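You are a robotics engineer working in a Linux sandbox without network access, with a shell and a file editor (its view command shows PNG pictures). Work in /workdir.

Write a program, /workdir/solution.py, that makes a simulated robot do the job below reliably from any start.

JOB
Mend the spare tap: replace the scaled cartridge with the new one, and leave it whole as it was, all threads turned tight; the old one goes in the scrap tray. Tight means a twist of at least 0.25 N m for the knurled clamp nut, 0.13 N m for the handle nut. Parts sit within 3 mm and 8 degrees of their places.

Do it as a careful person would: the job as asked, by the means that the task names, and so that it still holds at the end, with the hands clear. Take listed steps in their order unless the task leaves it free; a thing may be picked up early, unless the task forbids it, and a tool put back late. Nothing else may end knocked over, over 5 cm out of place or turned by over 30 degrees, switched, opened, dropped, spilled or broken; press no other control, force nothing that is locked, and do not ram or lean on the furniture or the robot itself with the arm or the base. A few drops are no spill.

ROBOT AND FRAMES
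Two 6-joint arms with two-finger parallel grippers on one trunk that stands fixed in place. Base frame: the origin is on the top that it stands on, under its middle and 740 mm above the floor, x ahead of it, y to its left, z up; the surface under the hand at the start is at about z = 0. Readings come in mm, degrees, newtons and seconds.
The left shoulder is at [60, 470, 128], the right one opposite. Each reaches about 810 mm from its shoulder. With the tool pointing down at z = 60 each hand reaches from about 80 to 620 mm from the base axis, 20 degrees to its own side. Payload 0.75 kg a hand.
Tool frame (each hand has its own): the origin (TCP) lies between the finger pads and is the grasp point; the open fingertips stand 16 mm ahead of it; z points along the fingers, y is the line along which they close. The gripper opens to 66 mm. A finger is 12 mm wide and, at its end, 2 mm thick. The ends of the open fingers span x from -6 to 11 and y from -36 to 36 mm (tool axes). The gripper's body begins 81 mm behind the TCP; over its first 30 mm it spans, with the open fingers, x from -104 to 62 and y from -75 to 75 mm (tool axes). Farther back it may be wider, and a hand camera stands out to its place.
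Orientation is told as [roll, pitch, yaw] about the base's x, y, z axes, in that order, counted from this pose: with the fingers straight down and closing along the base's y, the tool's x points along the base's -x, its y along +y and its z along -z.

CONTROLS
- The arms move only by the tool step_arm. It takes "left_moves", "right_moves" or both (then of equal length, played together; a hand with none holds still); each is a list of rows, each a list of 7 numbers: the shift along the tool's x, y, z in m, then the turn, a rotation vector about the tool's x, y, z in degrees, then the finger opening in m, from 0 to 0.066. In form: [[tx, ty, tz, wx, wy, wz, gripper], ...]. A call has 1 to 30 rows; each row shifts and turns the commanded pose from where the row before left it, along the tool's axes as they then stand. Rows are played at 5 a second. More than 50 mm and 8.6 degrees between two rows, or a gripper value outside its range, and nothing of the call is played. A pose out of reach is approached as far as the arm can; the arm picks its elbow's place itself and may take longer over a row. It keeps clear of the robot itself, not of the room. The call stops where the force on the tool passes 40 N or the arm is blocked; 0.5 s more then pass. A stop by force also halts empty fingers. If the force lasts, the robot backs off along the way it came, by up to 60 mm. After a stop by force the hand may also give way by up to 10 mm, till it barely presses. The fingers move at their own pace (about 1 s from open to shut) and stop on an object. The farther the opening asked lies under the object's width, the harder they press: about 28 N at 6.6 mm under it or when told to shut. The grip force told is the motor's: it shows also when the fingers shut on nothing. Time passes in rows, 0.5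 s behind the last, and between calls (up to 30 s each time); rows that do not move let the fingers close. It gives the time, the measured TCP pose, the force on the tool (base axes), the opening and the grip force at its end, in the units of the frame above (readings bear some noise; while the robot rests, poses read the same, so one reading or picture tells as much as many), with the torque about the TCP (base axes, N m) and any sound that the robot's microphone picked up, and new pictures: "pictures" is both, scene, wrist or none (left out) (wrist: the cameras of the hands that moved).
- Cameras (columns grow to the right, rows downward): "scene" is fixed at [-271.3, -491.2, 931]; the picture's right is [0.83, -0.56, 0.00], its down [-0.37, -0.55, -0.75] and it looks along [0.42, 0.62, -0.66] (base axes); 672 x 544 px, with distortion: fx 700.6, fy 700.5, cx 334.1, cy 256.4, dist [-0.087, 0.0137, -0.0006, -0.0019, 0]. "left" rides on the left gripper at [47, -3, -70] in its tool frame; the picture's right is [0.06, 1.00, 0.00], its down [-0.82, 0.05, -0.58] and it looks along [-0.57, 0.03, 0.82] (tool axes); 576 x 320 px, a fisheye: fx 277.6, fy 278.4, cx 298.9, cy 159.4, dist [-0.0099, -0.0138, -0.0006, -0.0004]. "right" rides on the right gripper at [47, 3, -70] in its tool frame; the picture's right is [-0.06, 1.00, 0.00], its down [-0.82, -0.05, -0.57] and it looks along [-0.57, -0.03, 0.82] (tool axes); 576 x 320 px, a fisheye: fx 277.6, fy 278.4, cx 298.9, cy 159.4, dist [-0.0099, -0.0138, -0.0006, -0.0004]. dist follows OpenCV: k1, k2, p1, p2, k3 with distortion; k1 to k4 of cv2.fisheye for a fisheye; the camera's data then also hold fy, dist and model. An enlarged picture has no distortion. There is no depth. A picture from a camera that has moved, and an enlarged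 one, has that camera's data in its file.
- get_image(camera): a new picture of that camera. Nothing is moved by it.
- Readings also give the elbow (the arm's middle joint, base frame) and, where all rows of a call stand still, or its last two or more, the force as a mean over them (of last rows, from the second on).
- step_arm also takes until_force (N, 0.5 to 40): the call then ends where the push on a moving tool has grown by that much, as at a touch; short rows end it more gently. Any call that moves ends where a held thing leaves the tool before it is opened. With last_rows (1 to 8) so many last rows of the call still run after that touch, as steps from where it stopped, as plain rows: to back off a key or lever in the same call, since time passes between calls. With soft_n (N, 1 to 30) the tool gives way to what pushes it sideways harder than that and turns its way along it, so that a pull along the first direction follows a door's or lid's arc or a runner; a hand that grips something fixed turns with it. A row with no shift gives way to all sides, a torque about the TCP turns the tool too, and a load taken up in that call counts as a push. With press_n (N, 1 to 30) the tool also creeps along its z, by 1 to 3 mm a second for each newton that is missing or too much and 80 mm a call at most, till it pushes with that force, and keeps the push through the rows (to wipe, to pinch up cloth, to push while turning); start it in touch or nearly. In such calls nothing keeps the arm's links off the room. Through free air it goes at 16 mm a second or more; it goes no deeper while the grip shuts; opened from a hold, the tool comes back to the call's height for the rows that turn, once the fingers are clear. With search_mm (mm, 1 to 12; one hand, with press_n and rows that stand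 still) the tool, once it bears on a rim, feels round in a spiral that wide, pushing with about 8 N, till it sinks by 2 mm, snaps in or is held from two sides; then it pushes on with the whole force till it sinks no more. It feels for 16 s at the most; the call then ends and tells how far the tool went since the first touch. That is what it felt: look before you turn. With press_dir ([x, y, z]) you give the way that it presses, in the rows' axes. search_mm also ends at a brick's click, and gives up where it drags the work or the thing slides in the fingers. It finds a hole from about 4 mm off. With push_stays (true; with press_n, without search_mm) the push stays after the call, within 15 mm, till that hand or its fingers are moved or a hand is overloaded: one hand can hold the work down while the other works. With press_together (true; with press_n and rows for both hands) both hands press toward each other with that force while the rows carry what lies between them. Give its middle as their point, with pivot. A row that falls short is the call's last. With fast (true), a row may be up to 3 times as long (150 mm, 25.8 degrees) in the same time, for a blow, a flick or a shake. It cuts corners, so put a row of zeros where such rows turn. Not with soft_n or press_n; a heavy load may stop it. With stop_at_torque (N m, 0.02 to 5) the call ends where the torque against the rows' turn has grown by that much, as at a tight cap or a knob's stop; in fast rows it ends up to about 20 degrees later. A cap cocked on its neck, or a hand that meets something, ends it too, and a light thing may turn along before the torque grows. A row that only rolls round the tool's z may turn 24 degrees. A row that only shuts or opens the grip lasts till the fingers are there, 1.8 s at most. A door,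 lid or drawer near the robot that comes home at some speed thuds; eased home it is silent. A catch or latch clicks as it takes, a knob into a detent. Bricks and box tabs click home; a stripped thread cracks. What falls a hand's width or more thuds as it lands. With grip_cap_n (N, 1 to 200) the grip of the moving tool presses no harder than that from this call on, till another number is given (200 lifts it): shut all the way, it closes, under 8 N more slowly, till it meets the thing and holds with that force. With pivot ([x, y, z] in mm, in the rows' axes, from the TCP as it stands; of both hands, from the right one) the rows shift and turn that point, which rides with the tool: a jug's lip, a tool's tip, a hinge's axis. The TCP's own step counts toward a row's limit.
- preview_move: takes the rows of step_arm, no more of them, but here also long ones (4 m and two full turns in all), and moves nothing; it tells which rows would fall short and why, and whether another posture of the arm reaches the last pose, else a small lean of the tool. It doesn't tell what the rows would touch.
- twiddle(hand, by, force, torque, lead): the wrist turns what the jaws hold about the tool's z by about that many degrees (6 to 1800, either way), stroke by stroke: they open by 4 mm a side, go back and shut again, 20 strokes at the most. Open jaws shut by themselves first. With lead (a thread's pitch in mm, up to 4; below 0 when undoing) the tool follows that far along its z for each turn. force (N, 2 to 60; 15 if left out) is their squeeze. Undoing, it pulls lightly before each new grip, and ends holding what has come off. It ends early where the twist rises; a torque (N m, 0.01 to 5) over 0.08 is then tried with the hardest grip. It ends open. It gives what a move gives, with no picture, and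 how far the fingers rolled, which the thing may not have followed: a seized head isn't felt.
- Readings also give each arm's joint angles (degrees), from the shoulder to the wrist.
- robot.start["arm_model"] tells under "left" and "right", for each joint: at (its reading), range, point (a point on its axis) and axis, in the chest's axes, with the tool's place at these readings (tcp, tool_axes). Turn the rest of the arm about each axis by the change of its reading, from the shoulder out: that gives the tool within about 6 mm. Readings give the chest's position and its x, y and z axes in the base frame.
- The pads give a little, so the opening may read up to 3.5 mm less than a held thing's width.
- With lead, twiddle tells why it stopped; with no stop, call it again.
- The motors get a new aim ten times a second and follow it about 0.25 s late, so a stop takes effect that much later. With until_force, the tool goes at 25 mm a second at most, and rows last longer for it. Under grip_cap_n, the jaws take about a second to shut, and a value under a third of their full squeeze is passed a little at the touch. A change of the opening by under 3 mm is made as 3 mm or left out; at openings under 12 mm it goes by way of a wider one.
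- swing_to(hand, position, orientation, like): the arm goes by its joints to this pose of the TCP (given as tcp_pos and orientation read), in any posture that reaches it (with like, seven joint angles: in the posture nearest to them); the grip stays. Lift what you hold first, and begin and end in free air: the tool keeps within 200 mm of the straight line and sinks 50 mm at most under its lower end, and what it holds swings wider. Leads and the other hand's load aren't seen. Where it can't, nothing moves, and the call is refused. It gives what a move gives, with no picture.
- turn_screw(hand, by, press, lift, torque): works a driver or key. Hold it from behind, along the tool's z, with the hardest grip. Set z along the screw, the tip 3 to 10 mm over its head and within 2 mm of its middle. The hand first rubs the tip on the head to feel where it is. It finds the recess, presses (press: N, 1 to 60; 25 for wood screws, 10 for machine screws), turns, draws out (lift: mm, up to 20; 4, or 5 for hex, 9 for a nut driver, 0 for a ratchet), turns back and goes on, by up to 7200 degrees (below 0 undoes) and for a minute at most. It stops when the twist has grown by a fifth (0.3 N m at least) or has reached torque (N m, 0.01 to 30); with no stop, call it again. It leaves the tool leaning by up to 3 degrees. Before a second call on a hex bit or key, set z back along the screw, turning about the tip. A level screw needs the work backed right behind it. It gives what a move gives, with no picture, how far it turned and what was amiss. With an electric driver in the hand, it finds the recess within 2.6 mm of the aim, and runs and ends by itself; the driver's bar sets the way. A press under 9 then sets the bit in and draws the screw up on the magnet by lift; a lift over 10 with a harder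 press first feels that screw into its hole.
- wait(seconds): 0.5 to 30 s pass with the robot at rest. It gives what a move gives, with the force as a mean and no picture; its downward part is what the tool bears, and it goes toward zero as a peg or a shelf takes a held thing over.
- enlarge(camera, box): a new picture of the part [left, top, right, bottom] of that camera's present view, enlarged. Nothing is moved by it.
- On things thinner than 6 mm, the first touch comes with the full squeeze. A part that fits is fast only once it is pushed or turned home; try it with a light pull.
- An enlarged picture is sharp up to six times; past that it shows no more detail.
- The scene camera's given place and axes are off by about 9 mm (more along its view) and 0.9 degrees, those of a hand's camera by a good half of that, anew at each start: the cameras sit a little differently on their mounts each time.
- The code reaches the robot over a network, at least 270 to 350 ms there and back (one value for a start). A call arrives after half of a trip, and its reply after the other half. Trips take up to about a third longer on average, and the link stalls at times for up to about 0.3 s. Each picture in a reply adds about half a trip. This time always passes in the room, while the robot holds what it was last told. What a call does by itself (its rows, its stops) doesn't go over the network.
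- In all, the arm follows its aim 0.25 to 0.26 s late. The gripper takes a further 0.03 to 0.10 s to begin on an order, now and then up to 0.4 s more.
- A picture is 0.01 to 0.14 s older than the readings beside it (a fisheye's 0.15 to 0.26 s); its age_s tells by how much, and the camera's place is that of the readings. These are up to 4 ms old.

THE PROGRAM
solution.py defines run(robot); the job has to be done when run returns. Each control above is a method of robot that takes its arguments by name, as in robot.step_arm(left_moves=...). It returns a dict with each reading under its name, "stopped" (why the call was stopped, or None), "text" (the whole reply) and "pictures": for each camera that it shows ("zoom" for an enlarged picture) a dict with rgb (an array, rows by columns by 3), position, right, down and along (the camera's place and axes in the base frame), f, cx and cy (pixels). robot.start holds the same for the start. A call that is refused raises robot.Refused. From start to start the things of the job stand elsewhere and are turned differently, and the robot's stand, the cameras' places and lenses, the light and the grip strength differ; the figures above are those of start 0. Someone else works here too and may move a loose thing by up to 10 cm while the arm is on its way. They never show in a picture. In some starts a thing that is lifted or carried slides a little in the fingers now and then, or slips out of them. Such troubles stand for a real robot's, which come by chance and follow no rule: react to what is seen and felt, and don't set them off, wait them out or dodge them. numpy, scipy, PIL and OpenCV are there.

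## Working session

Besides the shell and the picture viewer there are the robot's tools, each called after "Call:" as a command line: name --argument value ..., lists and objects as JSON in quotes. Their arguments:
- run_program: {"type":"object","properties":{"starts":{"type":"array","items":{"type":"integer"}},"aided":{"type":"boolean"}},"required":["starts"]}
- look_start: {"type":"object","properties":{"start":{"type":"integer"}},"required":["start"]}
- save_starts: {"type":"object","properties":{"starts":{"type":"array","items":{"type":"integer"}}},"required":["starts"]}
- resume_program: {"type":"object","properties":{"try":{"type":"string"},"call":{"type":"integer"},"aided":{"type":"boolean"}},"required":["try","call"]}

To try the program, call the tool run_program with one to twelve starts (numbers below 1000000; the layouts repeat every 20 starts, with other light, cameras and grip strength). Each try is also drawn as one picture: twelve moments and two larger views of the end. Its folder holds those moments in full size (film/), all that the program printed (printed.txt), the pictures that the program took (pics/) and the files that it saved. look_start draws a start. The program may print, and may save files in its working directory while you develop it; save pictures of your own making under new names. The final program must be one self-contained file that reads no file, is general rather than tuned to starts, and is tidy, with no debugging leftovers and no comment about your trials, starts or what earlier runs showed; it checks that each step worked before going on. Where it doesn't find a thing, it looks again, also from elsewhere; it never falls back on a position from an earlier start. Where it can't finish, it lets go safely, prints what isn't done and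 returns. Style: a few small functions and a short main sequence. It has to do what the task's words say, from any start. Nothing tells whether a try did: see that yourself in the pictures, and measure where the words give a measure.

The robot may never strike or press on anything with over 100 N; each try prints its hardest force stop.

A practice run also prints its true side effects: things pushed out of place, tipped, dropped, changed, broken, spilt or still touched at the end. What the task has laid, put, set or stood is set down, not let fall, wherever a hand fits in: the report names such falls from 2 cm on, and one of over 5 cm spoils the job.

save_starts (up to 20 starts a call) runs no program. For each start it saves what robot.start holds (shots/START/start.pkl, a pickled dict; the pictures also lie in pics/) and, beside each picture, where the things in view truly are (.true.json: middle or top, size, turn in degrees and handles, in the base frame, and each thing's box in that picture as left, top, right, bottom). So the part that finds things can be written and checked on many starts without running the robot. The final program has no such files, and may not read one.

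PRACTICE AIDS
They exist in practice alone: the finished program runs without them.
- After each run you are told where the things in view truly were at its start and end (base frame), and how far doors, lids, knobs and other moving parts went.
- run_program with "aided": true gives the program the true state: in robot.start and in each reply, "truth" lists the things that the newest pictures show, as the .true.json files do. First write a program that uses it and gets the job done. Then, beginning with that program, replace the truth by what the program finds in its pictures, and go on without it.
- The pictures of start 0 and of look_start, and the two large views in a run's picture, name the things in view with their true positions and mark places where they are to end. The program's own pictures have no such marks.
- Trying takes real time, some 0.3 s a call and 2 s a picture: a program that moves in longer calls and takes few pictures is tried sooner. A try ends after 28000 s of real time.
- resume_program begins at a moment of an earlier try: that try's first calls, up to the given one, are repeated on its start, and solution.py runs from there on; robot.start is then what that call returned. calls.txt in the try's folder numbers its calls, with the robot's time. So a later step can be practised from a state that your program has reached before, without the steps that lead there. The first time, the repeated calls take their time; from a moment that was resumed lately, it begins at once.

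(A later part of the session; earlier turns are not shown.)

```bash
cd /workdir; cat dev/c1_geometry.py dev/c2_arm.py
```

```text
import cv2
import numpy as np
from numpy.linalg import inv, norm
from scipy.optimize import least_squares
from scipy.spatial.transform import Rotation


class Trouble(Exception):
    """A step did not work."""


# ---------------------------------------------------------------- geometry (mm, degrees)

DOWN = np.diag([-1.0, 1.0, -1.0, 1.0])


def frame(x=0.0, y=0.0, z=0.0, rx=0.0, ry=0.0, rz=0.0):
    """The 4 x 4 pose with this shift and this rotation vector."""
    pose = np.eye(4)
    pose[:3, :3] = cv2.Rodrigues(np.radians([rx, ry, rz]))[0]
    pose[:3, 3] = x, y, z
    return pose


def numbers(pose):
    """The shift and the rotation vector of a pose."""
    return np.r_[pose[:3, 3], Rotation.from_matrix(pose[:3, :3]).as_rotvec(degrees=True)]


def difference(pose, other):
    """The shift and the rotation vector that lead from the other pose to this one, in the base's axes."""
    return np.r_[pose[:3, 3] - other[:3, 3], numbers(pose @ inv(other))[3:]]


def from_axes(axes, origin):
    pose = np.eye(4)
    pose[:3, :3] = Rotation.from_matrix(np.array(axes, float).T).as_matrix()
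    pose[:3, 3] = origin
    return pose


def apply(pose, points):
    return np.asarray(points, float) @ pose[:3, :3].T + pose[:3, 3]


def bearing(vector):
    return np.degrees(np.arctan2(vector[1], vector[0]))


def direction(angle):
    return np.array([np.cos(np.radians(angle)), np.sin(np.radians(angle))])


def heading(pose):
    return wrap(bearing(pose[:2, 1]) - 90)


def lean(pose):
    return np.degrees(np.arccos(min(1.0, abs(pose[2, 2]))))


def wrap(angle, period=360.0):
    return (angle + period / 2) % period - period / 2


def hanging(x, y, z, yaw=0.0, pitch=0.0):
    """The tool pose with the fingers down, or pitched toward the bearing yaw, which the hand camera faces."""
    return frame(x, y, z, rz=yaw) @ DOWN @ frame(ry=-pitch)


class View:
    """A picture of the hand camera (a fisheye, or an enlargement without distortion) and the camera's pose."""

    def __init__(self, picture, pose=None, joints=None):
        self.rgb, self.lens, self.joints = picture.get("rgb"), picture, joints
        self.pose = from_axes([picture[k] for k in ("right", "down", "along")], picture["position"]) if pose is None else pose
        self.focal = np.array([picture["f"], picture.get("fy", picture["f"])])
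        self.centre = np.array([picture["cx"], picture["cy"]])

    def project(self, points, pose=None):
        local = apply(inv(self.pose if pose is None else pose), points)
        flat, depth = local[..., :2], local[..., 2:]
        if "dist" in self.lens:
            off = norm(flat, axis=-1, keepdims=True) + 1e-9
            angle = np.arctan2(off, depth)
            flat = flat / off * angle * np.polyval([*self.lens["dist"][::-1], 1], np.minimum(angle, 1.5) ** 2)
        else:
            flat = flat / np.maximum(depth, 1e-3)
        return flat * self.focal + self.centre

    def scale(self, place):
        """Pixels per mm at the origin of a pose."""
        return self.focal[0] / norm(place[:3, 3] - self.pose[:3, 3])

    def sights(self, pixels):
        """The directions of pixels in the camera's own axes."""
        flat = ((np.asarray(pixels, float) - self.centre) / self.focal).reshape(-1, 1, 2)
        if "dist" in self.lens:
            flat = cv2.fisheye.undistortPoints(flat, np.eye(3), np.array(self.lens["dist"], float))
        return np.c_[flat[:, 0], np.ones(len(flat))]

    def on_level(self, pixels, z):
        return meet_level(self.pose, self.sights(pixels), z)

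    def plan(self, corner, size, z, step):
        """The picture as a plan of the level z; rows run along y."""
        x, y = np.meshgrid(corner[0] + step * np.arange(size[0]), corner[1] + step * np.arange(size[1]))
        pixels = self.project(np.dstack([x, y, np.full(x.shape, float(z))])).astype(np.float32)
        return cv2.remap(self.rgb, pixels[..., 0], pixels[..., 1], cv2.INTER_CUBIC)


def meet_level(camera, sights, z):
    rays = sights @ camera[:3, :3].T
    return camera[:3, 3] + rays * ((z - camera[2, 3]) / rays[:, 2:])



# ---------------------------------------------------------------- the arm

JOINTS = [0, 1, 3, 4, 5, 6]
SAG = np.array([0, -0.7, -1.1, 0, 0.55, 0])              # aim minus angle, under the arm's own weight
FRICTION = np.array([0.12, 0.36, 0.3, 0.08, 0.1, 0.15])  # how far a joint trails its aim
OPEN = 66.0
TIPS = 16.0


class Arm:
    """The left arm, steered by its true pose: the readings, corrected by joint offsets that are found on the spot."""

    def __init__(self, robot):
        self.robot = robot
        model = robot.start["arm_model"]["left"]
        chest = from_axes(robot.start["chest axes"], robot.start["chest position"])
        self.home = np.array(model["at"])[JOINTS]
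        self.limits = np.array(model["range"])[JOINTS]
        self.points = apply(chest, np.array(model["point"])[JOINTS])
        self.axes = np.array(model["axis"])[JOINTS] @ chest[:3, :3].T
        self.axes /= norm(self.axes, axis=1, keepdims=True)
        self.tool = chest @ from_axes(model["tool_axes"], model["tcp"])
        self.shoulder = self.points[0, :2]
        self.offsets = np.zeros(6)
        self.opening = OPEN
        self.note(robot.start)
        self.aim = self.joints + SAG
        self.anchor()
        self.lens = {key: value for key, value in robot.start["pictures"]["left"].items() if key != "rgb"}
        self.mount = inv(self.pose) @ View(self.lens).pose

    def forward(self, joints):
        """The tool pose at these joint angles, and its change per degree of each."""
        chain, points, axes = np.eye(4), [], []
        for point, axis, angle in zip(self.points, self.axes, joints - self.home):
            points.append(apply(chain, point))
            axes.append(chain[:3, :3] @ axis)
            turn = frame(0, 0, 0, *axis * angle)
            turn[:3, 3] = point - turn[:3, :3] @ point
            chain = chain @ turn
        pose = chain @ self.tool
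        return pose, np.c_[np.radians(np.cross(axes, pose[:3, 3] - points)), axes].T

    def inverse(self, goal, joints):
        for _ in range(40):
            pose, slopes = self.forward(joints)
            miss = difference(goal, pose)
            if norm(miss) < 0.005:
                return joints
            step = np.linalg.lstsq(slopes, miss, rcond=1e-4)[0]
            joints = joints + step / max(1.0, abs(step).max() / 25)
        raise Trouble("a pose is out of reach")

    def solve(self, goal):
        """The joint readings at which the tool truly has this pose."""
        waist = -self.outward(goal)
        joints = self.inverse(goal, np.array([waist, 0, 100, 0, 80, waist + heading(goal)])) - self.offsets
        joints[5] = wrap(joints[5])
        if (joints < self.limits[:, 0] + 3).any() or (joints > self.limits[:, 1] - 3).any() or joints[2] < 22:
            raise Trouble("a pose is beyond a joint's range")
        return joints

    def reaches(self, goal):
        try:
            self.solve(goal)
        except Trouble:
            return False
        return True

    def outward(self, pose):
        """The bearing of a place from the shoulder."""
        return bearing(pose[:2, 3] - self.shoulder)

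    def note(self, reply):
        read = frame(*reply["left_tcp_pos"])
        read[:3, :3] = Rotation.from_euler("xyz", reply["left_orientation"], degrees=True).as_matrix()
        self.joints = self.inverse(read @ DOWN, np.array(reply["left_joint angles"], float)[JOINTS])
        self.width = float(reply["left_grip_width"])
        self.force, self.moment = np.array(reply["left_contact_force"]), np.array(reply["left_moment"])
        self.reply = reply

    def pose_at(self, joints):
        return self.forward(joints + self.offsets)[0]

    @property
    def pose(self):
        return self.pose_at(self.joints)

    @property
    def planned(self):
        return self.pose_at(self.plan)

    def anchor(self):
        """Plans the next way from where the arm has truly got to."""
        self.plan = self.joints
        self.aim = self.joints + SAG + np.clip(self.aim - self.joints - SAG, -FRICTION, FRICTION)

    def send(self, rows, rest):
        """Plays rows, and some more that stand still."""
        rows = rows + [[0, 0, 0, 0, 0, 0, self.opening / 1000]] * rest
        for first in range(0, len(rows), 30):
            self.note(self.robot.step_arm(left_moves=rows[first:first + 30]))
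            if self.reply["stopped"]:
                self.aim = self.joints + SAG
                self.anchor()
                raise Trouble(f"the arm was stopped ({self.reply['stopped']})")

    def play(self, aims, rest=1):
        """Runs through these joint aims, a row for each."""
        rows = []
        for aim in aims:
            step = numbers(inv(self.forward(self.aim)[0]) @ self.forward(aim)[0])
            rows.append([*(step[:3] / 1000).tolist(), *step[3:].tolist(), self.opening / 1000])
            self.aim = aim
        self.send(rows, rest)

    def line(self, goal, pace):
        """Joint angles along the way to a pose, about pace mm apart; it bends round the shoulder, to keep the elbow in."""
        start, turn = self.planned, self.solve(goal) - self.plan
        ends = np.array([[norm(pose[:2, 3] - self.shoulder), self.outward(pose), pose[2, 3]] for pose in (start, goal)])
        swing = abs(turn[5] - turn[0]) + abs(turn[3]) + abs(turn[1] + turn[2] + turn[4])
        count = int(max(norm(goal[:3, 3] - start[:3, 3]) / pace, swing / 6.5)) + 1
        way = []
        for share in np.arange(1, count + 1) / count:
            joints = self.plan + share * turn + self.offsets
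            pose = self.forward(joints)[0]
            radius, angle, z = ends[0] + share * (ends[1] - ends[0])
            pose[:3, 3] = *self.shoulder + radius * direction(angle), z
            way.append(self.inverse(pose, joints) - self.offsets)
        return way

    def glide(self, goal, pace=30.0, rest=1):
        """Carries the plan on to a pose, with each joint's aim led by its friction."""
        lead, last, aims = self.aim - self.plan - SAG, self.plan, []
        for self.plan in self.line(goal, pace):
            moving = abs(self.plan - last) > 0.04
            lead = np.where(moving, FRICTION * np.sign(self.plan - last), lead)
            last = np.where(moving, self.plan, last)
            aims.append(self.plan + SAG + lead)
        self.play(aims, rest)

    def move(self, goal, pace=30.0, rest=1):
        """Goes to a pose through free air."""
        self.anchor()
        self.glide(goal, pace, rest)

    def travel(self, goal, height, pace=30.0):
        """Goes up to a height, across, and down to a pose."""
        if norm(goal[:2, 3] - self.pose[:2, 3]) > 15:
            if self.pose[2, 3] < height - 5:
                self.move(self.within_reach(frame(z=height - self.pose[2, 3]) @ self.pose), pace / 2)
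            if goal[2, 3] < height - 5:
                self.move(self.within_reach(frame(z=height - goal[2, 3]) @ goal), pace)
        self.move(goal, pace, rest=2)

    def within_reach(self, pose):
        """The pose, drawn toward the shoulder as far as it takes."""
        for back in range(0, 200, 10):
            nearer = frame(*-back * direction(self.outward(pose))) @ pose
            if self.reaches(nearer):
                return nearer
        raise Trouble("a pose is out of reach")

    def settle(self, goal, point, within=0.35, pace=12.0):
        """Goes to a pose, then shakes the sticking wrist loose till a point of the tool stands right over its goal."""
        self.move(goal, pace)
        for attempt in range(30):
            miss = difference(self.pose @ point, goal @ point)
            if abs(miss[2]) > 1.0 + attempt / 30 or norm(miss[:2]) > 2.5 or norm(miss[3:5]) > 0.7 or abs(miss[5]) > 0.8:
                self.move(goal, pace)
            elif norm(miss[:2]) > within * (1 + attempt / 20):
                self.kick(-miss[:2], point, 0.6)
            else:
                break
        self.anchor()

    def kick(self, shift, point, share=1.0):
        """Shifts a point of the tool sideways by the two wrist joints, with a jerk that breaks their friction."""
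        here = self.pose @ point
        slopes = np.array([difference(self.pose_at(self.joints + step) @ point, here)[:2] for step in np.eye(6)[3:5]]).T
        step = np.r_[0, 0, 0, np.linalg.solve(slopes, shift), 0]
        step[abs(step) < 0.06] = 0
        self.plan = self.plan + share * step
        self.play([self.aim + share * step + 0.4 * np.sign(step), self.aim + share * step], rest=0)

    def stir(self, radius):
        """Circles and twists the aim a little, so that a part which bears on a rim slips in."""
        centre, angles = self.forward(self.aim)[0], np.arange(45, 721, 45)
        self.play([self.inverse(frame(*radius * np.sin(np.radians(angle / 4)) * direction(angle)) @ centre
                                @ frame(rz=5 * np.sin(np.radians(angle / 2))), self.aim) for angle in angles])

    def roll(self, angle, rise=0.0):
        """Turns the last joint alone, anticlockwise from above, while the tool follows a thread."""
        count = int(abs(angle) / 20) + 1
        row = [0, 0, -rise / count / 1000, 0, 0, -angle / count, self.opening / 1000]
        change = np.linalg.solve(self.forward(self.joints)[1], [0, 0, rise, 0, 0, 0]) + [0, 0, 0, 0, 0, angle]
        self.plan, self.aim = self.plan + change, self.aim + change
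        self.send([row] * count, rest=4)

    def grip(self, opening):
        self.opening = float(np.clip(opening, 0, OPEN))
        self.send([], rest=2)

    def look(self):
        picture = self.robot.get_image(camera="left")["pictures"]["left"]
        return View(picture, self.pose @ self.mount, self.joints)

    def zoom(self, box):
        picture = self.robot.enlarge(camera="left", box=[int(round(edge)) for edge in box])["pictures"]["zoom"]
        return View(picture, self.pose @ self.mount, self.joints)

    def zoom_on(self, points, margin=14):
        """An enlarged picture of these points."""
        pixels = View(self.lens, self.pose @ self.mount).project(points.reshape(-1, 3))
        half = np.clip(np.ptp(pixels, axis=0).max() / 2 + margin, 48, 159)
        middle = np.clip((pixels.min(axis=0) + pixels.max(axis=0)) / 2, half, [576 - half, 320 - half])
        return self.zoom([*middle - half, *middle + half])
```

```bash
cd /workdir; cat dev/c3_edges.py dev/c4_slab.py
```

```text
# ---------------------------------------------------------------- fitting outlines to pictures

def polyline(corners, spacing=0.7):
    """Short pieces (first point, second point) along a chain of corners."""
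    pieces = []
    for a, b in zip(np.array(corners, float)[:-1], np.array(corners, float)[1:]):
        count = int(norm(b - a) / spacing) + 1
        points = a + (b - a) * (np.arange(count)[:, None] + 0.5) / count
        pieces.append(np.stack([points, points + (b - a) / norm(b - a) * 0.05], axis=1))
    return np.concatenate(pieces)


def circle(radius, z):
    angles = np.linspace(0, 2 * np.pi, int(5 * radius) + 10, endpoint=False)[:, None] + [0, 0.002]
    return np.dstack([radius * np.cos(angles), radius * np.sin(angles), np.full(angles.shape, float(z))])


def sample(image, pixels):
    pixels = pixels.astype(np.float32)
    return cv2.remap(image, pixels[..., 0], pixels[..., 1], cv2.INTER_LINEAR, borderMode=cv2.BORDER_REPLICATE)


def across(view, pieces):
    """Where pieces of an outline lie in a picture, their normals there, and which of them are in it."""
    ends = view.project(pieces)
    pixels, along = ends[..., 0, :], ends[..., 1, :] - ends[..., 0, :]
    normals = along[..., ::-1] * [1, -1] / (norm(along, axis=-1, keepdims=True) + 1e-9)
    return pixels, normals, ((pixels > 3) & (pixels < np.array(view.rgb.shape[1::-1]) - 4)).all(axis=-1)


def tones(view):
    if not hasattr(view, "tones"):
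        view.tones = cv2.GaussianBlur(np.log(view.rgb.astype(np.float32) + 12), (0, 0), 1.0)
    return view.tones


def nearest_edges(view, pieces, reach):
    """For each piece, the strongest edge within reach pixels: its place, its normal and a weight from 0 to 1."""
    pixels, normals, inside = across(view, pieces)
    steps = np.arange(-reach - 1, reach + 1.1, 0.5)
    line = pixels[:, None] + steps[:, None] * normals[:, None]
    side = normals[:, None, ::-1] * [1, -1]
    profile = sum(sample(tones(view), line + shift * side) for shift in (-1.5, 0, 1.5)) / 3
    slope = norm(profile[:, 2:] - profile[:, :-2], axis=2)
    left, mid, right = slope[:, :-2], slope[:, 1:-1], slope[:, 2:]
    peak = (mid >= left) & (mid > right)
    best = (np.minimum(mid, 0.15) * peak * np.exp(-0.5 * (steps[2:-2] / (0.7 * reach)) ** 2)).argmax(axis=1)
    left, mid, right, peak = (a[np.arange(len(best)), best] for a in (left, mid, right, peak))
    shift = steps[2:-2][best] + np.clip(0.25 * (right - left) / (2 * mid - left - right + 1e-9), -0.5, 0.5)
    return pixels + shift[:, None] * normals, normals, inside * peak * np.clip((mid - 0.012) / 0.05, 0, 1)


def fit_edges(views, outlines, about, guess, spread):
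    """Moves each view's outline, given in the frame about, onto edges; gives the six numbers and the share on edges."""
    guess = found = np.array(guess, float)
    prior = np.diag(np.array(spread, float) ** -2)

    def misses(values):
        return np.concatenate([((view.project(apply(about @ frame(*values), outline[:, 0])) - pixels) * normals).sum(axis=1)
                               for view, outline, (pixels, normals, _) in zip(views, outlines, edges)])
    scale = views[0].scale(about)
    close = max(1.2, 0.25 * scale)
    for reach in np.geomspace(np.clip(1.6 * scale, 3, 14), 2 * close, 4).round():
        edges = [nearest_edges(view, apply(about @ frame(*found), outline), reach) for view, outline in zip(views, outlines)]
        weights = np.concatenate([edge[2] for edge in edges])
        for _ in range(4):
            miss = misses(found)
            slopes = np.array([(misses(found + step) - miss) / 0.02 for step in 0.02 * np.eye(6)]).T
            trust = weights / (1 + (miss / (0.3 * reach)) ** 2) ** 2 / 8
            found = found - np.linalg.solve(slopes.T @ (trust[:, None] * slopes) + prior,
                                            slopes.T @ (trust * miss) + prior @ (found - guess))
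    return found, np.mean(weights * (abs(misses(found)) < close))


def best_guesses(views, outlines, about, spans, count):
    """Tries a grid of six numbers within spans; gives the few, well apart, whose outlines run best along edges."""
    step = max(1.0, 2.2 / views[0].scale(about))
    steps = step * np.r_[1, 1, 1, [np.degrees(1 / norm(outlines[0], axis=2).max())] * 3]
    ranges = [np.arange(-(span // size), span // size + 1) * size for span, size in zip(spans, steps)]
    grid = np.stack(np.meshgrid(*ranges), axis=-1).reshape(-1, 6)
    scores = np.zeros(len(grid))
    for view, outline in zip(views, outlines):
        gx, gy = cv2.Sobel(tones(view), -1, 1, 0) / 8, cv2.Sobel(tones(view), -1, 0, 1) / 8
        xx, yy, xy = (gx * gx).sum(axis=2), (gy * gy).sum(axis=2), (gx * gy).sum(axis=2)
        field = np.dstack([xx - yy, 2 * xy]) / (xx + yy + 0.015 ** 2)[..., None]
        field = cv2.GaussianBlur(field, (0, 0), 0.3 * step * view.scale(about))
        outline = outline[::len(outline) // 120 + 1]
        for chunk in np.array_split(np.arange(len(grid)), len(grid) // 2000 + 1):
            turns = Rotation.from_rotvec(grid[chunk, 3:], degrees=True).as_matrix()
            pieces = np.einsum("gij,pej->gpei", turns, outline) + grid[chunk, None, None, :3]
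            pixels, normals, inside = across(view, apply(about, pieces))
            along = sample(field, pixels) * np.dstack([normals[..., 0] ** 2 - normals[..., 1] ** 2, 2 * normals.prod(axis=2)])
            scores[chunk] += (along.sum(axis=2) * inside).mean(axis=1)
    best = []
    while len(best) < count and scores.max() > -np.inf:
        best.append(grid[scores.argmax()])
        scores[(abs(grid - best[-1]) < 2.5 * steps).all(axis=1)] = -np.inf
    return best


def fit_outline(views, outline, guess, about, spans, spread, count=4):
    """The pose near guess at which outline(eye) fits the views best, and its share on edges.

    The search reaches as far as spans along and round the axes of the frame about; spread tells how free each is.
    """
    outlines = [apply(inv(about) @ guess, outline(apply(inv(guess), view.pose[:3, 3]))) for view in views]
    starts = [np.zeros(6)] + (best_guesses(views, outlines, about, spans, count) if any(spans) else [])
    fits = [fit_edges(views, outlines, about, start, spread) for start in starts]
    found, share = max(fits, key=lambda fit: fit[1] + 0.03 * (fit is fits[0]))
    return about @ frame(*found) @ inv(about) @ guess, share


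class Shape:
    """A turned shape: barrels (radius, foot, top), further rims (radius, z), and the lines of a key that points to +y."""

    def __init__(self, barrels, rims, key=()):
        self.barrels, self.rims, self.key = barrels, rims, key
        self.radius, self.height = barrels[0][0], max(z for _, z in rims)

    def seen(self, pieces, eye):
        points = pieces[:, 0]
        hidden = np.zeros(len(points), bool)
        for radius, foot, top in self.barrels:
            for z in np.linspace(foot, top, 12):
                sight = points[:, :2] + (eye[:2] - points[:, :2]) * (z - points[:, 2:]) / (eye[2] - points[:, 2:])
                hidden |= (z > points[:, 2] + 0.2) & (norm(sight, axis=1) < radius - 0.15)
        return pieces[~hidden]

    def round(self, eye):
        """The round part of the outline, as seen from the point eye."""
        pieces = [circle(*rim) for rim in self.rims]
        for radius, foot, top in self.barrels:
            pieces += [circle(radius, foot), circle(radius, top)]
            if norm(eye[:2]) > 1.5 * radius:
                for side in (-1, 1):
                    x, y = radius * direction(bearing(eye) + side * np.degrees(np.arccos(radius / norm(eye[:2]))))
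                    pieces.append(polyline([(x, y, foot), (x, y, top)], 1.3))
        return self.seen(np.concatenate(pieces), eye)

    def keyed(self, _):
        return np.concatenate([polyline(chain) for chain in self.key])

    def whole(self, eye):
        return np.concatenate([self.round(eye), self.seen(self.keyed(eye), eye)]) if self.key else self.round(eye)

    def fit(self, views, guess, about, spans, spread):
        """Fits the body first, then turns the key into place; gives the pose and the share on edges."""
        body = self.round if spans[5] > 20 else self.whole
        pose, share = fit_outline(views, body, guess, about, [*spans[:5], 0], [*spread[:5], 0.01])
        if self.key and spans[5]:
            axis = pose @ frame(z=self.barrels[0][2])
            pose, _ = fit_outline(views, self.keyed, pose, axis, [0] * 5 + [spans[5]], [0.01] * 5 + [10])
            pose, share = fit_outline(views, self.whole, pose, pose @ inv(guess) @ about, [0] * 6, spread)
        return pose, share

# ---------------------------------------------------------------- the granite slab as a calibration target

SLAB_TOP = 33.0
PLAN_STEP, PLAN_SIZE, PATCH = 0.5, 600, 14


class Slab:
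    """The speckles of the tap's slab: they calibrate the arm and tell where the hand camera is."""

    def __init__(self, middle):
        self.corner = np.array(middle[:2]) - PLAN_STEP * PLAN_SIZE / 2
        self.height = SLAB_TOP
        self.patches = {}

    def grain(self, view):
        """A plan of the slab's level with even contrast, and where it shows speckles."""
        plan = view.plan(self.corner, (PLAN_SIZE, PLAN_SIZE), self.height, PLAN_STEP)
        grey = np.log(cv2.cvtColor(plan, cv2.COLOR_RGB2GRAY).astype(np.float32) + 15)
        detail = cv2.GaussianBlur(grey, (0, 0), 1) - cv2.GaussianBlur(grey, (0, 0), 5)
        busy = cv2.blur((abs(detail) > 0.035).astype(np.float32), (2 * PATCH + 1,) * 2)
        whole = cv2.erode(plan.max(axis=2), np.ones((2 * PATCH + 9,) * 2)) > 0
        return detail / np.sqrt(cv2.GaussianBlur(detail ** 2, (0, 0), 8) + 1e-3), (busy > 0.55) & whole

    def middle(self, view):
        """The middle of the largest speckled patch in a view, or None."""
        count, _, stats, centres = cv2.connectedComponentsWithStats(self.grain(view)[1].astype(np.uint8))
        if count > 1 and stats[1:, 4].max() * PLAN_STEP ** 2 > 3000:
            return self.points(centres[1 + stats[1:, 4].argmax()])[0, :2]

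    def cut(self, view, spacing):
        grain, speckled = self.grain(view)
        spots = range(60, PLAN_SIZE - 60, spacing)
        return {(x, y): grain[y - PATCH:y + PATCH + 1, x - PATCH:x + PATCH + 1] for x in spots for y in spots if speckled[y, x]}

    def points(self, cells):
        cells = np.array(cells, float).reshape(-1, 2)
        return np.c_[self.corner + PLAN_STEP * cells, np.full(len(cells), self.height)]

    @staticmethod
    def match(patches, grain, reach):
        """The cells of the patches that are found in a plan, where they are found, and how well."""
        cells, places, scores = [], [], []
        for (x, y), patch in patches.items():
            half = PATCH + reach
            score = cv2.matchTemplate(grain[y - half:y + half + 1, x - half:x + half + 1], patch, cv2.TM_CCOEFF_NORMED)
            row, column = np.unravel_index(score.argmax(), score.shape)
            if score[row, column] > 0.72 and 0 < min(row, column) and max(row, column) < 2 * reach:
                peaks = score[row, column - 1:column + 2], score[row - 1:row + 2, column]
                fine = [(c - a) / (4 * b - 2 * a - 2 * c + 1e-9) for a, b, c in peaks]
                cells.append((x, y))
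                places.append((x + column - reach + fine[0], y + row - reach + fine[1]))
                scores.append(score[row, column])
        return cells, places, scores

    def pairs(self, views, reach, spacing):
        grains = [self.grain(view)[0] for view in views]
        for i, view in enumerate(views):
            patches = self.cut(view, spacing)
            for k in range(i + 1, len(views)):
                cells, places, _ = self.match(patches, grains[k], reach)
                if len(cells) >= 8:
                    yield (i, view.sights(view.project(self.points(cells))),
                           k, views[k].sights(views[k].project(self.points(places))))

    def calibrate(self, arm, views):
        """Finds the joint offsets and the camera mount with which all views show the speckles in the same places."""
        mount, spread = arm.mount, np.r_[0.3, 0.3, 6, 6, 6, 3, 3, 0.7, 0.7, 5, np.tile([0.25] * 3 + [0.06] * 3, len(views))]
        found = np.zeros(len(spread))

        def cameras(values):
            arm.offsets = np.r_[0, values[:5]]
            arm.mount = frame(*values[5:7], 0, *values[7:9]) @ mount
            self.height = SLAB_TOP + values[9]
            return [arm.pose_at(view.joints) @ arm.mount @ frame(*play) for view, play in zip(views, values[10:].reshape(-1, 6))]

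        def misses(values):
            poses = cameras(values)
            return np.concatenate([(meet_level(poses[i], a, self.height) - meet_level(poses[k], b, self.height))[:, :2]
                                   for i, a, k, b in pairs])
        for reach, spacing, scales in ((44, 28, (10, 3, 1, 0.5)), (8, 14, (0.5, 0.2, 0.1))):
            pairs = list(self.pairs(views, reach, spacing))
            if len(pairs) < len(views):
                raise Trouble("too few views show the tap's slab")
            for scale in scales:
                miss = misses(found)
                trust = np.repeat(1 / (1 + (norm(miss, axis=1) / scale) ** 2) ** 2, 2) / max(scale, 0.2) ** 2
                slopes = np.array([(misses(found + step) - miss).ravel() / 0.01 for step in 0.01 * np.eye(len(found))]).T
                found = found - np.linalg.solve(slopes.T @ (trust[:, None] * slopes) + np.diag(spread ** -2.0),
                                                slopes.T @ (trust * miss.ravel()) + found / spread ** 2)
            for view, pose in zip(views, cameras(found)):
                view.pose = pose
        if np.median(norm(misses(found), axis=1)) > 0.25:
            raise Trouble("the arm could not be calibrated")
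        self.keep(views)

    def keep(self, views):
        """Keeps, for each cell, the patch that the other views confirm best."""
        grains, best = [self.grain(view)[0] for view in views], {}
        for i, view in enumerate(views):
            patches, support = self.cut(view, 12), {}
            for grain in grains[:i] + grains[i + 1:]:
                for cell, _, score in zip(*self.match(patches, grain, 2)):
                    support[cell] = support.get(cell, 0) + (score - 0.7) ** 2
            for cell, score in support.items():
                if score > best.get(cell, 0.03):
                    best[cell], self.patches[cell] = score, patches[cell]

    def locate(self, picture, guess):
        """The pose of a picture's camera as the speckles tell it, or None."""
        view = View(picture, guess)
        for reach in (24, 4):
            cells, places, _ = self.match(self.patches, self.grain(view)[0], reach)
            if len(cells) < 25:
                return None
            points, pixels, guess = self.points(cells), view.project(self.points(places)), view.pose
            fit = least_squares(lambda step: (view.project(points, guess @ frame(*step)) - pixels).ravel(),
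                                np.zeros(6), loss="soft_l1", f_scale=0.1)
            view.pose = guess @ frame(*fit.x)
        return view.pose if np.median(abs(fit.fun)) < 0.3 else None
```

```bash
cd /workdir; cat dev/c5_parts.py dev/c6_tap.py
```

```text
# ---------------------------------------------------------------- the parts of the tap

class Part(Shape):
    """A part, with its origin under its foot.

    seat and mouth: how high the foot is on the tap when home, and when it first meets its guide.
    tips and yaw: how far above the foot, and from which side, the fingertips take it.
    spot: where it waits (x, y and the hand's yaw, in the tap's frame).
    thread: its pitch, its length and the twist that makes it tight.
    """

    def __init__(self, name, shape, seat, mouth, tips, spot, yaw=90, thread=None):
        super().__init__(*shape)
        self.name, self.seat, self.mouth, self.tips, self.spot, self.thread = name, seat, mouth, tips, spot, thread
        self.width = 2 * max(radius for radius, foot, top in self.barrels if foot < tips < top)
        self.grasp = hanging(0, 0, tips + TIPS, yaw)
        self.pose = self.held = None


def bar(half_width, near, far, z):
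    return [(-half_width, near, z), (-half_width, far, z), (half_width, far, z), (half_width, near, z)]


def square(half_width, near, far, z):
    return bar(half_width, near, far, z) + [(-half_width, near, z)]


LUG = [bar(3.4, 15, 19, 31.1)] + [[(x, 19, 21), (x, 19, 31.1)] for x in (-3.4, 3.4)]
STEM = [square(4.2, -4.2, 4.2, 68.7)] + [[(x, y, 49.4), (x, y, 68.7)] for x in (-4.2, 4.2) for y in (-4.2, 4.2)]
CARTRIDGE = [(14.8, 1.2, 31.1), (10.4, 31.1, 47.4), (2.5, 68.7, 80.8)], [(9, 49.4), (1.4, 82)], LUG + STEM
HANDLE_NUT = Part("handle nut", ([(10.8, 0, 10.9), (10.55, 10.9, 15.9)], [(8.6, 18)]), 165.3, 174, 6.5, (12, 290, 0), thread=(1.0, 3.2, 0.13))
HANDLE = Part("handle", ([(17, 0, 21)], [(16, 22), (2.7, 22)], [bar(7.7, 19, 82, 19)]), 143.3, 160.7, 7, (42, 252, -55))
DOME = Part("dome cover", ([(27.25, 0, 47.7)], [(23.75, 51.2), (11.8, 51.2)]), 92, 128, 26, (48, 330, 0))
RING = Part("stop ring", ([(16.9, 0, 10.3)], [(11.1, 10.3)]), 127.4, 141, 3.5, (-18, 246, 0))
CLAMP_NUT = Part("clamp nut", ([(23.7, 0, 20.3)], [(22.7, 21.3), (11, 21.3)]), 106.2, 124, 9, (-18, 330, 0), thread=(1.5, 5.1, 0.25))
OLD = Part("old cartridge", CARTRIDGE, 92, 117, 35, None, yaw=-90)
NEW = Part("new cartridge", CARTRIDGE, 92, 117, 35, (-130, 0, -90), yaw=-90)
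WHOLE_TAP = Shape([(27.25, 92, 139.7), (17, 143.3, 164.3), (10.8, 165.3, 181.2)], [(23.75, 143.2), (16, 165.3), (8.6, 183.3)],
                  [bar(7.7, 19, 82, 162.3)])
TAP_ON_SLAB = Shape(WHOLE_TAP.barrels, WHOLE_TAP.rims, WHOLE_TAP.key + [square(70, -80, 120, SLAB_TOP)])


# ---------------------------------------------------------------- finding the tap

FINGER = ([(12.42, 11.46, -5), (8.29, 1.94, 16)], [(8.29, -0.11, 16), (-1.65, -0.11, 16), (-12.56, 2.96, -15)])


def look_down(arm, place, height):
    """Takes the hand camera to where it has a free view of a place on the table."""
    yaw = arm.outward(frame(*place))
    arm.travel(arm.within_reach(hanging(*place - direction(yaw) * (0.33 * height - 22), height, yaw)), height)
    return arm.look()


def fit_mount(arm):
    """Corrects the camera's mount by the outline of the open fingers; tells whether that worked."""
    view = arm.zoom([175, 55, 435, 315])
    view.pose = arm.mount
    finger = np.concatenate([polyline(chain) for chain in FINGER]) + [0, arm.width / 2, 0]
    fingers, share = fit_outline([view], lambda _: np.concatenate([finger, finger * [1, -1, 1]]), np.eye(4), np.eye(4),
                                 [10, 10, 10, 0, 0, 0], [4, 4, 4, 0.3, 0.3, 0.6])
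    if share > 0.6:
        arm.mount = inv(fingers) @ arm.mount
    return share > 0.6


def find_slab(arm):
    for place in ((280, 220), (280, 400), (280, 40), (430, 220), (130, 150)):
        middle = Slab(place).middle(look_down(arm, np.array(place, float), 270))
        if middle is not None:
            return Slab(middle).middle(look_down(arm, middle, 270))


def circle_round(arm, middle):
    """Views of a place from many sides, heights and leans."""
    for yaw, height, pitch in ((0, 290, 0), (50, 245, -12), (100, 285, 8), (75, 240, 0), (20, 240, 10),
                               (-20, 250, -15), (-60, 290, -5), (-100, 245, 0), (-130, 270, -12)):
        back = 40 + np.tan(np.radians(pitch)) * (height - 60)
        arm.move(arm.within_reach(hanging(*middle - direction(yaw) * back, height, yaw, pitch)), rest=2)
        yield arm.look()


class Tap:
    """The tap's pose: the origin on the table under its axis, y along the spout. Its slab keeps it up to date."""

    def __init__(self, arm):
        self.arm, self.drift = arm, np.eye(4)
        middle = find_slab(arm)
        if middle is None:
            raise Trouble("the tap was not found")
        if not fit_mount(arm):
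            raise Trouble("the fingers were not seen")
        self.slab, views = Slab(middle), list(circle_round(arm, middle))
        self.slab.calibrate(arm, views)
        guess = frame(*middle)
        self.on_slab, _ = TAP_ON_SLAB.fit(views, guess, guess @ frame(z=140), [70, 70, 0, 0, 0, 180], [5, 5, 1, 0.1, 0.1, 5])
        views = [self.close_up(yaw) for yaw in (-90, 0, 90)]
        self.on_slab, share = WHOLE_TAP.fit(views, self.on_slab, self.on_slab @ frame(z=140), [2, 2, 0, 0, 0, 0],
                                            [3, 3, 1, 0.02, 0.02, 0.05])
        if share < 0.35:
            raise Trouble("the tap was not recognised")

    @property
    def pose(self):
        return self.drift @ self.on_slab

    def close_up(self, yaw):
        self.arm.move(self.pose @ hanging(0, 0, 225, yaw), rest=2)
        self.sight()
        view = self.arm.zoom_on(apply(self.pose, np.concatenate([circle(28, 110), circle(30, 183)])))
        view.pose = inv(self.drift) @ view.pose
        return view

    def sight(self):
        """Takes the tap's pose anew from where the hand is."""
        view = self.arm.look()
        camera = self.slab.locate(view.lens, inv(self.drift) @ view.pose)
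        if camera is None:
            raise Trouble("the tap's slab is not where it was")
        self.drift = view.pose @ inv(camera)
        return self.pose
```

```bash
cd /workdir; cat dev/c7_hand.py dev/c8_swap.py
```

```text
# ---------------------------------------------------------------- handling a part

CARRY = 225.0
PINCH = frame(z=TIPS - 3)
STROKE = 320.0


def raised(pose, height):
    return frame(z=height) @ pose


def picture_of(arm, part, pose):
    return arm.zoom_on(apply(pose, part.whole(apply(inv(pose), (arm.pose @ arm.mount)[:3, 3]))[:, 0]), margin=22)


def holds(arm, part):
    return arm.opening == 0 and abs(arm.width + 1 - part.width) < 2.5


def check_hold(arm, part):
    if not holds(arm, part):
        raise Trouble(f"the {part.name} is not in the fingers")


def close_on(arm, part, pose, grasp):
    """Takes a part that has this pose, with the tool at the pose grasp."""
    arm.settle(grasp, PINCH)
    part.held = inv(grasp) @ pose
    arm.grip(0)
    check_hold(arm, part)


def inspect(arm, part):
    """Measures how the part lies in the fingers; tells whether it has slid."""
    check_hold(arm, part)
    guess = arm.pose @ part.held
    pose, share = part.fit([picture_of(arm, part, guess)], guess, arm.pose @ PINCH, [6, 0, 12, 0, 9, 10], [3, 0.3, 3, 0.5, 5, 5])
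    if share < 0.35:
        raise Trouble(f"the {part.name} was not recognised in the fingers")
    part.held = inv(arm.pose) @ pose
    return norm(difference(pose, guess) / [0.6, 0.6, 1.5, 2, 2, 4]) > 1


def loosen(arm):
    """Pulls lightly at what the fingers hold; tells whether it came along."""
    arm.anchor()
    start = arm.planned
    for height in np.arange(1.3, 9, 1.3):
        arm.glide(raised(start, height))
        if arm.force[2] < -14:
            break
        if arm.pose[2, 3] > start[2, 3] + 3:
            return True
    arm.glide(start)
    return False


def sink(arm, point, z, push=10.0):
    """Lowers a point of the tool in short steps till something bears the push or snaps; gives its height above z."""
    while True:
        gap = (arm.pose @ point)[2, 3] - z
        lag = arm.pose[2, 3] - arm.planned[2, 3]
        if arm.force[2] > push or lag > 8 + push / 3 or gap < -4 or "snap" in arm.reply["text"]:
            return gap
        arm.glide(raised(arm.planned, -2.0 if gap > 3 else -1.2))


def let_go(arm, part):
    """Takes the load off a part that stands, and opens the fingers."""
    arm.glide(raised(arm.planned, np.clip((arm.force[2] - 5) / 6, 0, 5)))
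    part.pose, part.held = arm.pose @ part.held, None
    arm.grip(part.width + 14)


def withdraw(arm, height):
    arm.move(arm.within_reach(raised(arm.pose, height)), 10)
    arm.grip(OPEN)


def set_down(arm, part, pose):
    """Stands the held part on the table or in the tray."""
    arm.travel(raised(pose, 30) @ inv(part.held), CARRY)
    inspect(arm, part)
    arm.settle(raised(pose, 8) @ inv(part.held), part.held, within=1.5)
    if sink(arm, part.held, pose[2, 3]) > 2:
        inspect(arm, part)
    if (arm.pose @ part.held)[2, 3] > pose[2, 3] + 4:
        raise Trouble(f"the {part.name} could not be set down")
    let_go(arm, part)
    withdraw(arm, part.height - part.tips + 10)


def park(arm, tap, part):
    x, y, yaw = part.spot
    set_down(arm, part, tap.pose @ frame(x, y, rz=yaw - heading(inv(part.held))))


# ---------------------------------------------------------------- work on the tap

def height_on_tap(arm, tap, part):
    """How far above its seat a part sits on the tap, or None if it isn't there."""
    arm.travel(tap.pose @ hanging(0, 0, 215, 90), CARRY)
    seat = tap.sight() @ frame(z=part.seat)
    pose, share = part.fit([picture_of(arm, part, seat)], seat, seat, [1, 1, 8, 0, 0, 0], [1, 1, 4, 1, 1, 3])
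    return pose[2, 3] - seat[2, 3] if share > 0.48 else None


def take_off(arm, tap, part, grasp):
    """Takes a part off the tap, unscrewing it if it is a nut."""
    arm.travel(tap.pose @ frame(z=min(part.seat + 45, CARRY - grasp[2, 3])) @ grasp, CARRY)
    if part.thread:
        unscrew(arm, tap, part)
    else:
        pose = tap.sight() @ frame(z=part.seat)
        close_on(arm, part, pose, pose @ grasp)
        if not loosen(arm):
            raise Trouble(f"the {part.name} does not come off")
    arm.move(raised(arm.pose, CARRY - arm.pose[2, 3]), 6)
    check_hold(arm, part)


def begin_stroke(arm, tap, nut, z, turn):
    """Takes a nut whose foot is at z so that the wrist is free to turn it by a stroke, anticlockwise if turn is 1."""
    yaw = arm.outward(tap.pose) - turn * STROKE / 2
    arm.roll(-turn * STROKE / 2 - arm.joints[5] - arm.offsets[5])
    grasp = tap.sight() @ hanging(0, 0, z + nut.tips + TIPS, yaw - heading(tap.pose))
    close_on(arm, nut, grasp @ inv(nut.grasp), grasp)


def unscrew(arm, tap, nut):
    pitch, length, _ = nut.thread
    rise = pitch * STROKE / 360
    for stroke in range(9):
        begin_stroke(arm, tap, nut, nut.seat + min(length, stroke * rise), 1)
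        arm.roll(STROKE, rise)
        if (stroke + 1) * rise > length and loosen(arm):
            return
        arm.grip(nut.width + 10)
    raise Trouble(f"the {nut.name} does not come off")


def align(arm, tap, part, z, within):
    """Holds the part over the tap's axis with its foot at z, anew if it has slid in the fingers meanwhile."""
    for _ in range(3):
        arm.settle(tap.sight() @ frame(z=z) @ inv(part.held), part.held, within, pace=6)
        if not inspect(arm, part):
            return


def put_on(arm, tap, part):
    """Lowers the held part into its place on the tap; a nut comes to rest on its thread."""
    over = 126 if part is NEW else 180
    arm.travel(tap.pose @ frame(z=over + 8) @ inv(part.held), CARRY)
    inspect(arm, part)
    if part.mouth + 10 < over:
        align(arm, tap, part, over, 0.8)
    align(arm, tap, part, part.mouth + 2, 0.4)
    rest = tap.pose[2, 3] + part.seat + (part.thread[1] if part.thread else 0)
    for radius in (1, 1.5, 2, 2.5, 3, 3):
        sink(arm, part.held, rest)
        inspect(arm, part)
        if (arm.pose @ part.held)[2, 3] < rest + 2.5:
            return let_go(arm, part)
        arm.stir(radius)
    raise Trouble(f"the {part.name} does not go on")


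def press_home(arm, tap, part):
    """Presses on a part's top with the fingertips till it snaps in."""
    top, tips = part.seat + part.height, frame(x=3.3, z=TIPS)
    withdraw(arm, part.height - part.tips + 10)
    arm.grip(34)
    arm.settle(tap.sight() @ hanging(0, 0, top + 5, 90) @ inv(tips), tips, 0.8)
    sink(arm, tips, tap.pose[2, 3] + top, 30)


def screw_on(arm, tap, nut):
    """Runs a nut down its thread, in ever shorter steps as the twist grows, till it is well past tight."""
    pitch, length, tight = nut.thread
    turned = twist = firm = 0
    for end in STROKE * np.arange(1, 7):
        begin_stroke(arm, tap, nut, nut.seat + max(0, length - pitch * turned / 360), -1)
        arm.glide(raised(arm.planned, -1.0))
        while turned < end and firm < 8 and twist < 1.5 * tight + 0.08:
            step = min(end - turned, STROKE if end < 1000 else np.interp(twist, [0.08, 0.2], [15, 2]))
            arm.roll(-step, -pitch * step / 360)
            turned, twist = turned + step, arm.moment[2]
            firm += twist > tight + 0.06
        nut.held = None
        arm.grip(nut.width + 10)
        if firm == 8 or twist >= 1.5 * tight + 0.08:
            return
    raise Trouble(f"the {nut.name} does not come tight")


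# ---------------------------------------------------------------- things on the table

RED, BLUE = 2, 221
TRAY_FLOOR, TRAY_RIM = 4.0, 22.0
LOOKOUTS = ((-50, -20, 330, -90, 12), (-50, -20, 330, -90, 32), (-80, 40, 280, -90, 0),
            (-20, -100, 280, -130, 10), (-110, -60, 300, -50, 15))


def look_round(arm, tap, lookouts):
    for lookout in lookouts:
        arm.travel(arm.within_reach(tap.pose @ hanging(*lookout)), CARRY)
        yield arm.look()


def coloured(view, hue):
    colours = cv2.cvtColor(cv2.GaussianBlur(view.rgb, (0, 0), 0.7), cv2.COLOR_RGB2HSV_FULL).astype(float)
    return ((abs(wrap(colours[..., 0] * 360 / 256 - hue)) < 12) & (colours[..., 1] > 90) & (colours[..., 2] > 25)).astype(np.uint8)


def patches(view, hue, z):
    """The hulls, on the level z, of what has this hue in a view."""
    mask = cv2.morphologyEx(coloured(view, hue), cv2.MORPH_CLOSE, np.ones((5, 5)))
    lines = [line[:, 0] for line in cv2.findContours(mask, cv2.RETR_EXTERNAL, cv2.CHAIN_APPROX_NONE)[0] if len(line) > 8]
    return [cv2.convexHull(view.on_level(line, z)[:, :2].astype(np.float32))[:, 0] for line in lines]


def tray_middle(view):
    """The place in the scrap tray that lies farthest from its rim, or None."""
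    for rim in patches(view, RED, TRAY_RIM):
        if 5000 < cv2.contourArea(rim) < 17000:
            places = rim.mean(axis=0) + np.mgrid[-40:41:2, -40:41:2].reshape(2, -1).T
            room = np.array([cv2.pointPolygonTest(rim, tuple(place), True) for place in places])
            if room.max() > 34:
                return places[room > room.max() - 2].mean(axis=0)


def leaning(part, yaw, pitch):
    """A grasp with the fingers leaning toward the bearing yaw."""
    return hanging(0, 0, part.tips + 3, yaw, pitch) @ frame(x=-2, z=-TIPS)


def find_tray(arm, tap):
    for view in look_round(arm, tap, LOOKOUTS):
        middle = tray_middle(view)
        if middle is not None:
            return frame(*middle, TRAY_FLOOR)
    raise Trouble("the scrap tray was not found")


def scrap(arm, tap):
    """Takes the old cartridge out and stands it in the scrap tray."""
    def standing(place):
        return place @ frame(rz=arm.outward(place) - heading(inv(OLD.held)))
    tray = find_tray(arm, tap)
    pitch = np.clip((norm(tray[:2, 3] - arm.shoulder) - 520) / 3.5, 20, 45)
    take_off(arm, tap, OLD, leaning(OLD, -60, pitch))
    for _ in range(3):
        short = frame(*-(3.5 * pitch - 10) * direction(arm.outward(tray)), 100)
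        arm.travel(arm.within_reach(short @ standing(tray) @ inv(OLD.held)), CARRY)
        middle = tray_middle(arm.look())
        if middle is not None:
            return set_down(arm, OLD, standing(frame(*middle, TRAY_FLOOR)))
        tray = find_tray(arm, tap)
    raise Trouble("the scrap tray was not found")


def sightings(arm, tap, part):
    """Poses at which a part seems to stand: where it was left, then whatever looks like it."""
    if part.pose is not None:
        yield part.pose
    for view in look_round(arm, tap, LOOKOUTS):
        found = []
        for hull in patches(view, BLUE, 18):
            guess = frame(*hull.mean(axis=0))
            sight = apply(inv(view.pose), guess[:3, 3])
            if cv2.contourArea(hull) < 4000 and norm(sight) < 600 and norm(sight[:2]) < sight[2]:
                found.append(part.fit([picture_of(arm, part, guess)], guess, guess, [20, 20, 0, 0, 0, 180], [5, 5, 1, 0.1, 0.1, 5]))
        yield from (pose for pose, share in sorted(found, key=lambda fit: -fit[1]) if share > 0.4)


def grasp_at(arm, part, pose):
    """The tool pose for taking a part: upright, or leaning if it stands near the robot's mast or far off."""
    if norm(pose[:2, 3]) < 190:
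        return frame(*pose[:3, 3]) @ leaning(part, bearing(-pose[:2, 3]), 35)
    grasps = [pose @ frame(rz=turn) @ part.grasp for turn in (0, 15, -15)]
    grasps += [frame(*pose[:3, 3]) @ leaning(part, arm.outward(pose), pitch) for pitch in (20, 30, 40, 50)]
    return next((grasp for grasp in grasps if arm.reaches(raised(grasp, 50)) and arm.reaches(grasp)), None)


def hover(arm, part, pose, grasp, turn):
    """Holds the open hand short of a grasp and measures the part, which may be turned by so much; gives its pose or None."""
    arm.travel(grasp @ frame(z=-50), CARRY)
    tilt = 4.0 if part is HANDLE else 0.0
    pose, share = part.fit([picture_of(arm, part, pose)], pose, pose @ frame(z=part.tips),
                           [6, 6, 0, 2 * tilt, 0, turn], [3, 3, 1, 0.2 + tilt, 0.2, 5])
    return pose if share > 0.45 else None


def lug_side(view, pose):
    """The quarter turn at which a cartridge's lug shows blue beside its body, or None."""
    blue = coloured(view, BLUE).astype(np.float32)
    body = view.project(apply(pose, np.r_[circle(16, 0), circle(16, 31.1)][:, 0]))
    cv2.fillConvexPoly(blue, cv2.convexHull(body.astype(np.int32)), 0)
    lug = np.mgrid[-2:3:2, 17:19, 23:32:2].reshape(3, 1, -1).T
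    shares = {turn: sample(blue, view.project(apply(pose @ frame(rz=turn), lug))).mean() for turn in (0, 90, 180, 270)}
    return max(shares, key=shares.get) if max(shares.values()) > 0.3 else None


def find_lug(arm, pose):
    """Looks at the new cartridge from several sides till its lug shows; gives its pose or None."""
    for turn in (90, 0, -90, 180, 45, -45):
        side = pose @ frame(rz=turn) @ NEW.grasp @ frame(z=-50)
        if arm.reaches(side):
            arm.move(side, rest=2)
            quarter = lug_side(picture_of(arm, NEW, pose), pose)
            if quarter is not None:
                pose = pose @ frame(rz=quarter)
                return hover(arm, NEW, pose, grasp_at(arm, NEW, pose), 10)


def locate(arm, tap, part):
    """Brings the open hand over a part that stands on the table; gives the part's pose."""
    for pose in sightings(arm, tap, part):
        grasp = grasp_at(arm, part, pose)
        pose = None if grasp is None else hover(arm, part, pose, grasp, 45 if part is NEW else 15)
        if pose is not None and part is NEW and lean(grasp) < 15:
            pose = find_lug(arm, pose)
        if pose is not None:
            return pose
    raise Trouble(f"the {part.name} was not found")


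def pick_up(arm, tap, part):
    """Takes a part from the table with the hand upright, by way of its spot if it has to be fetched."""
    for _ in range(3):
        pose = locate(arm, tap, part)
        grasp = grasp_at(arm, part, pose)
        arm.move(grasp @ frame(z=-50))
        close_on(arm, part, pose, grasp)
        arm.move(raised(grasp, 30), 8)
        check_hold(arm, part)
        if lean(grasp) < 15:
            return
        park(arm, tap, part)
    raise Trouble(f"the {part.name} could not be taken")
```

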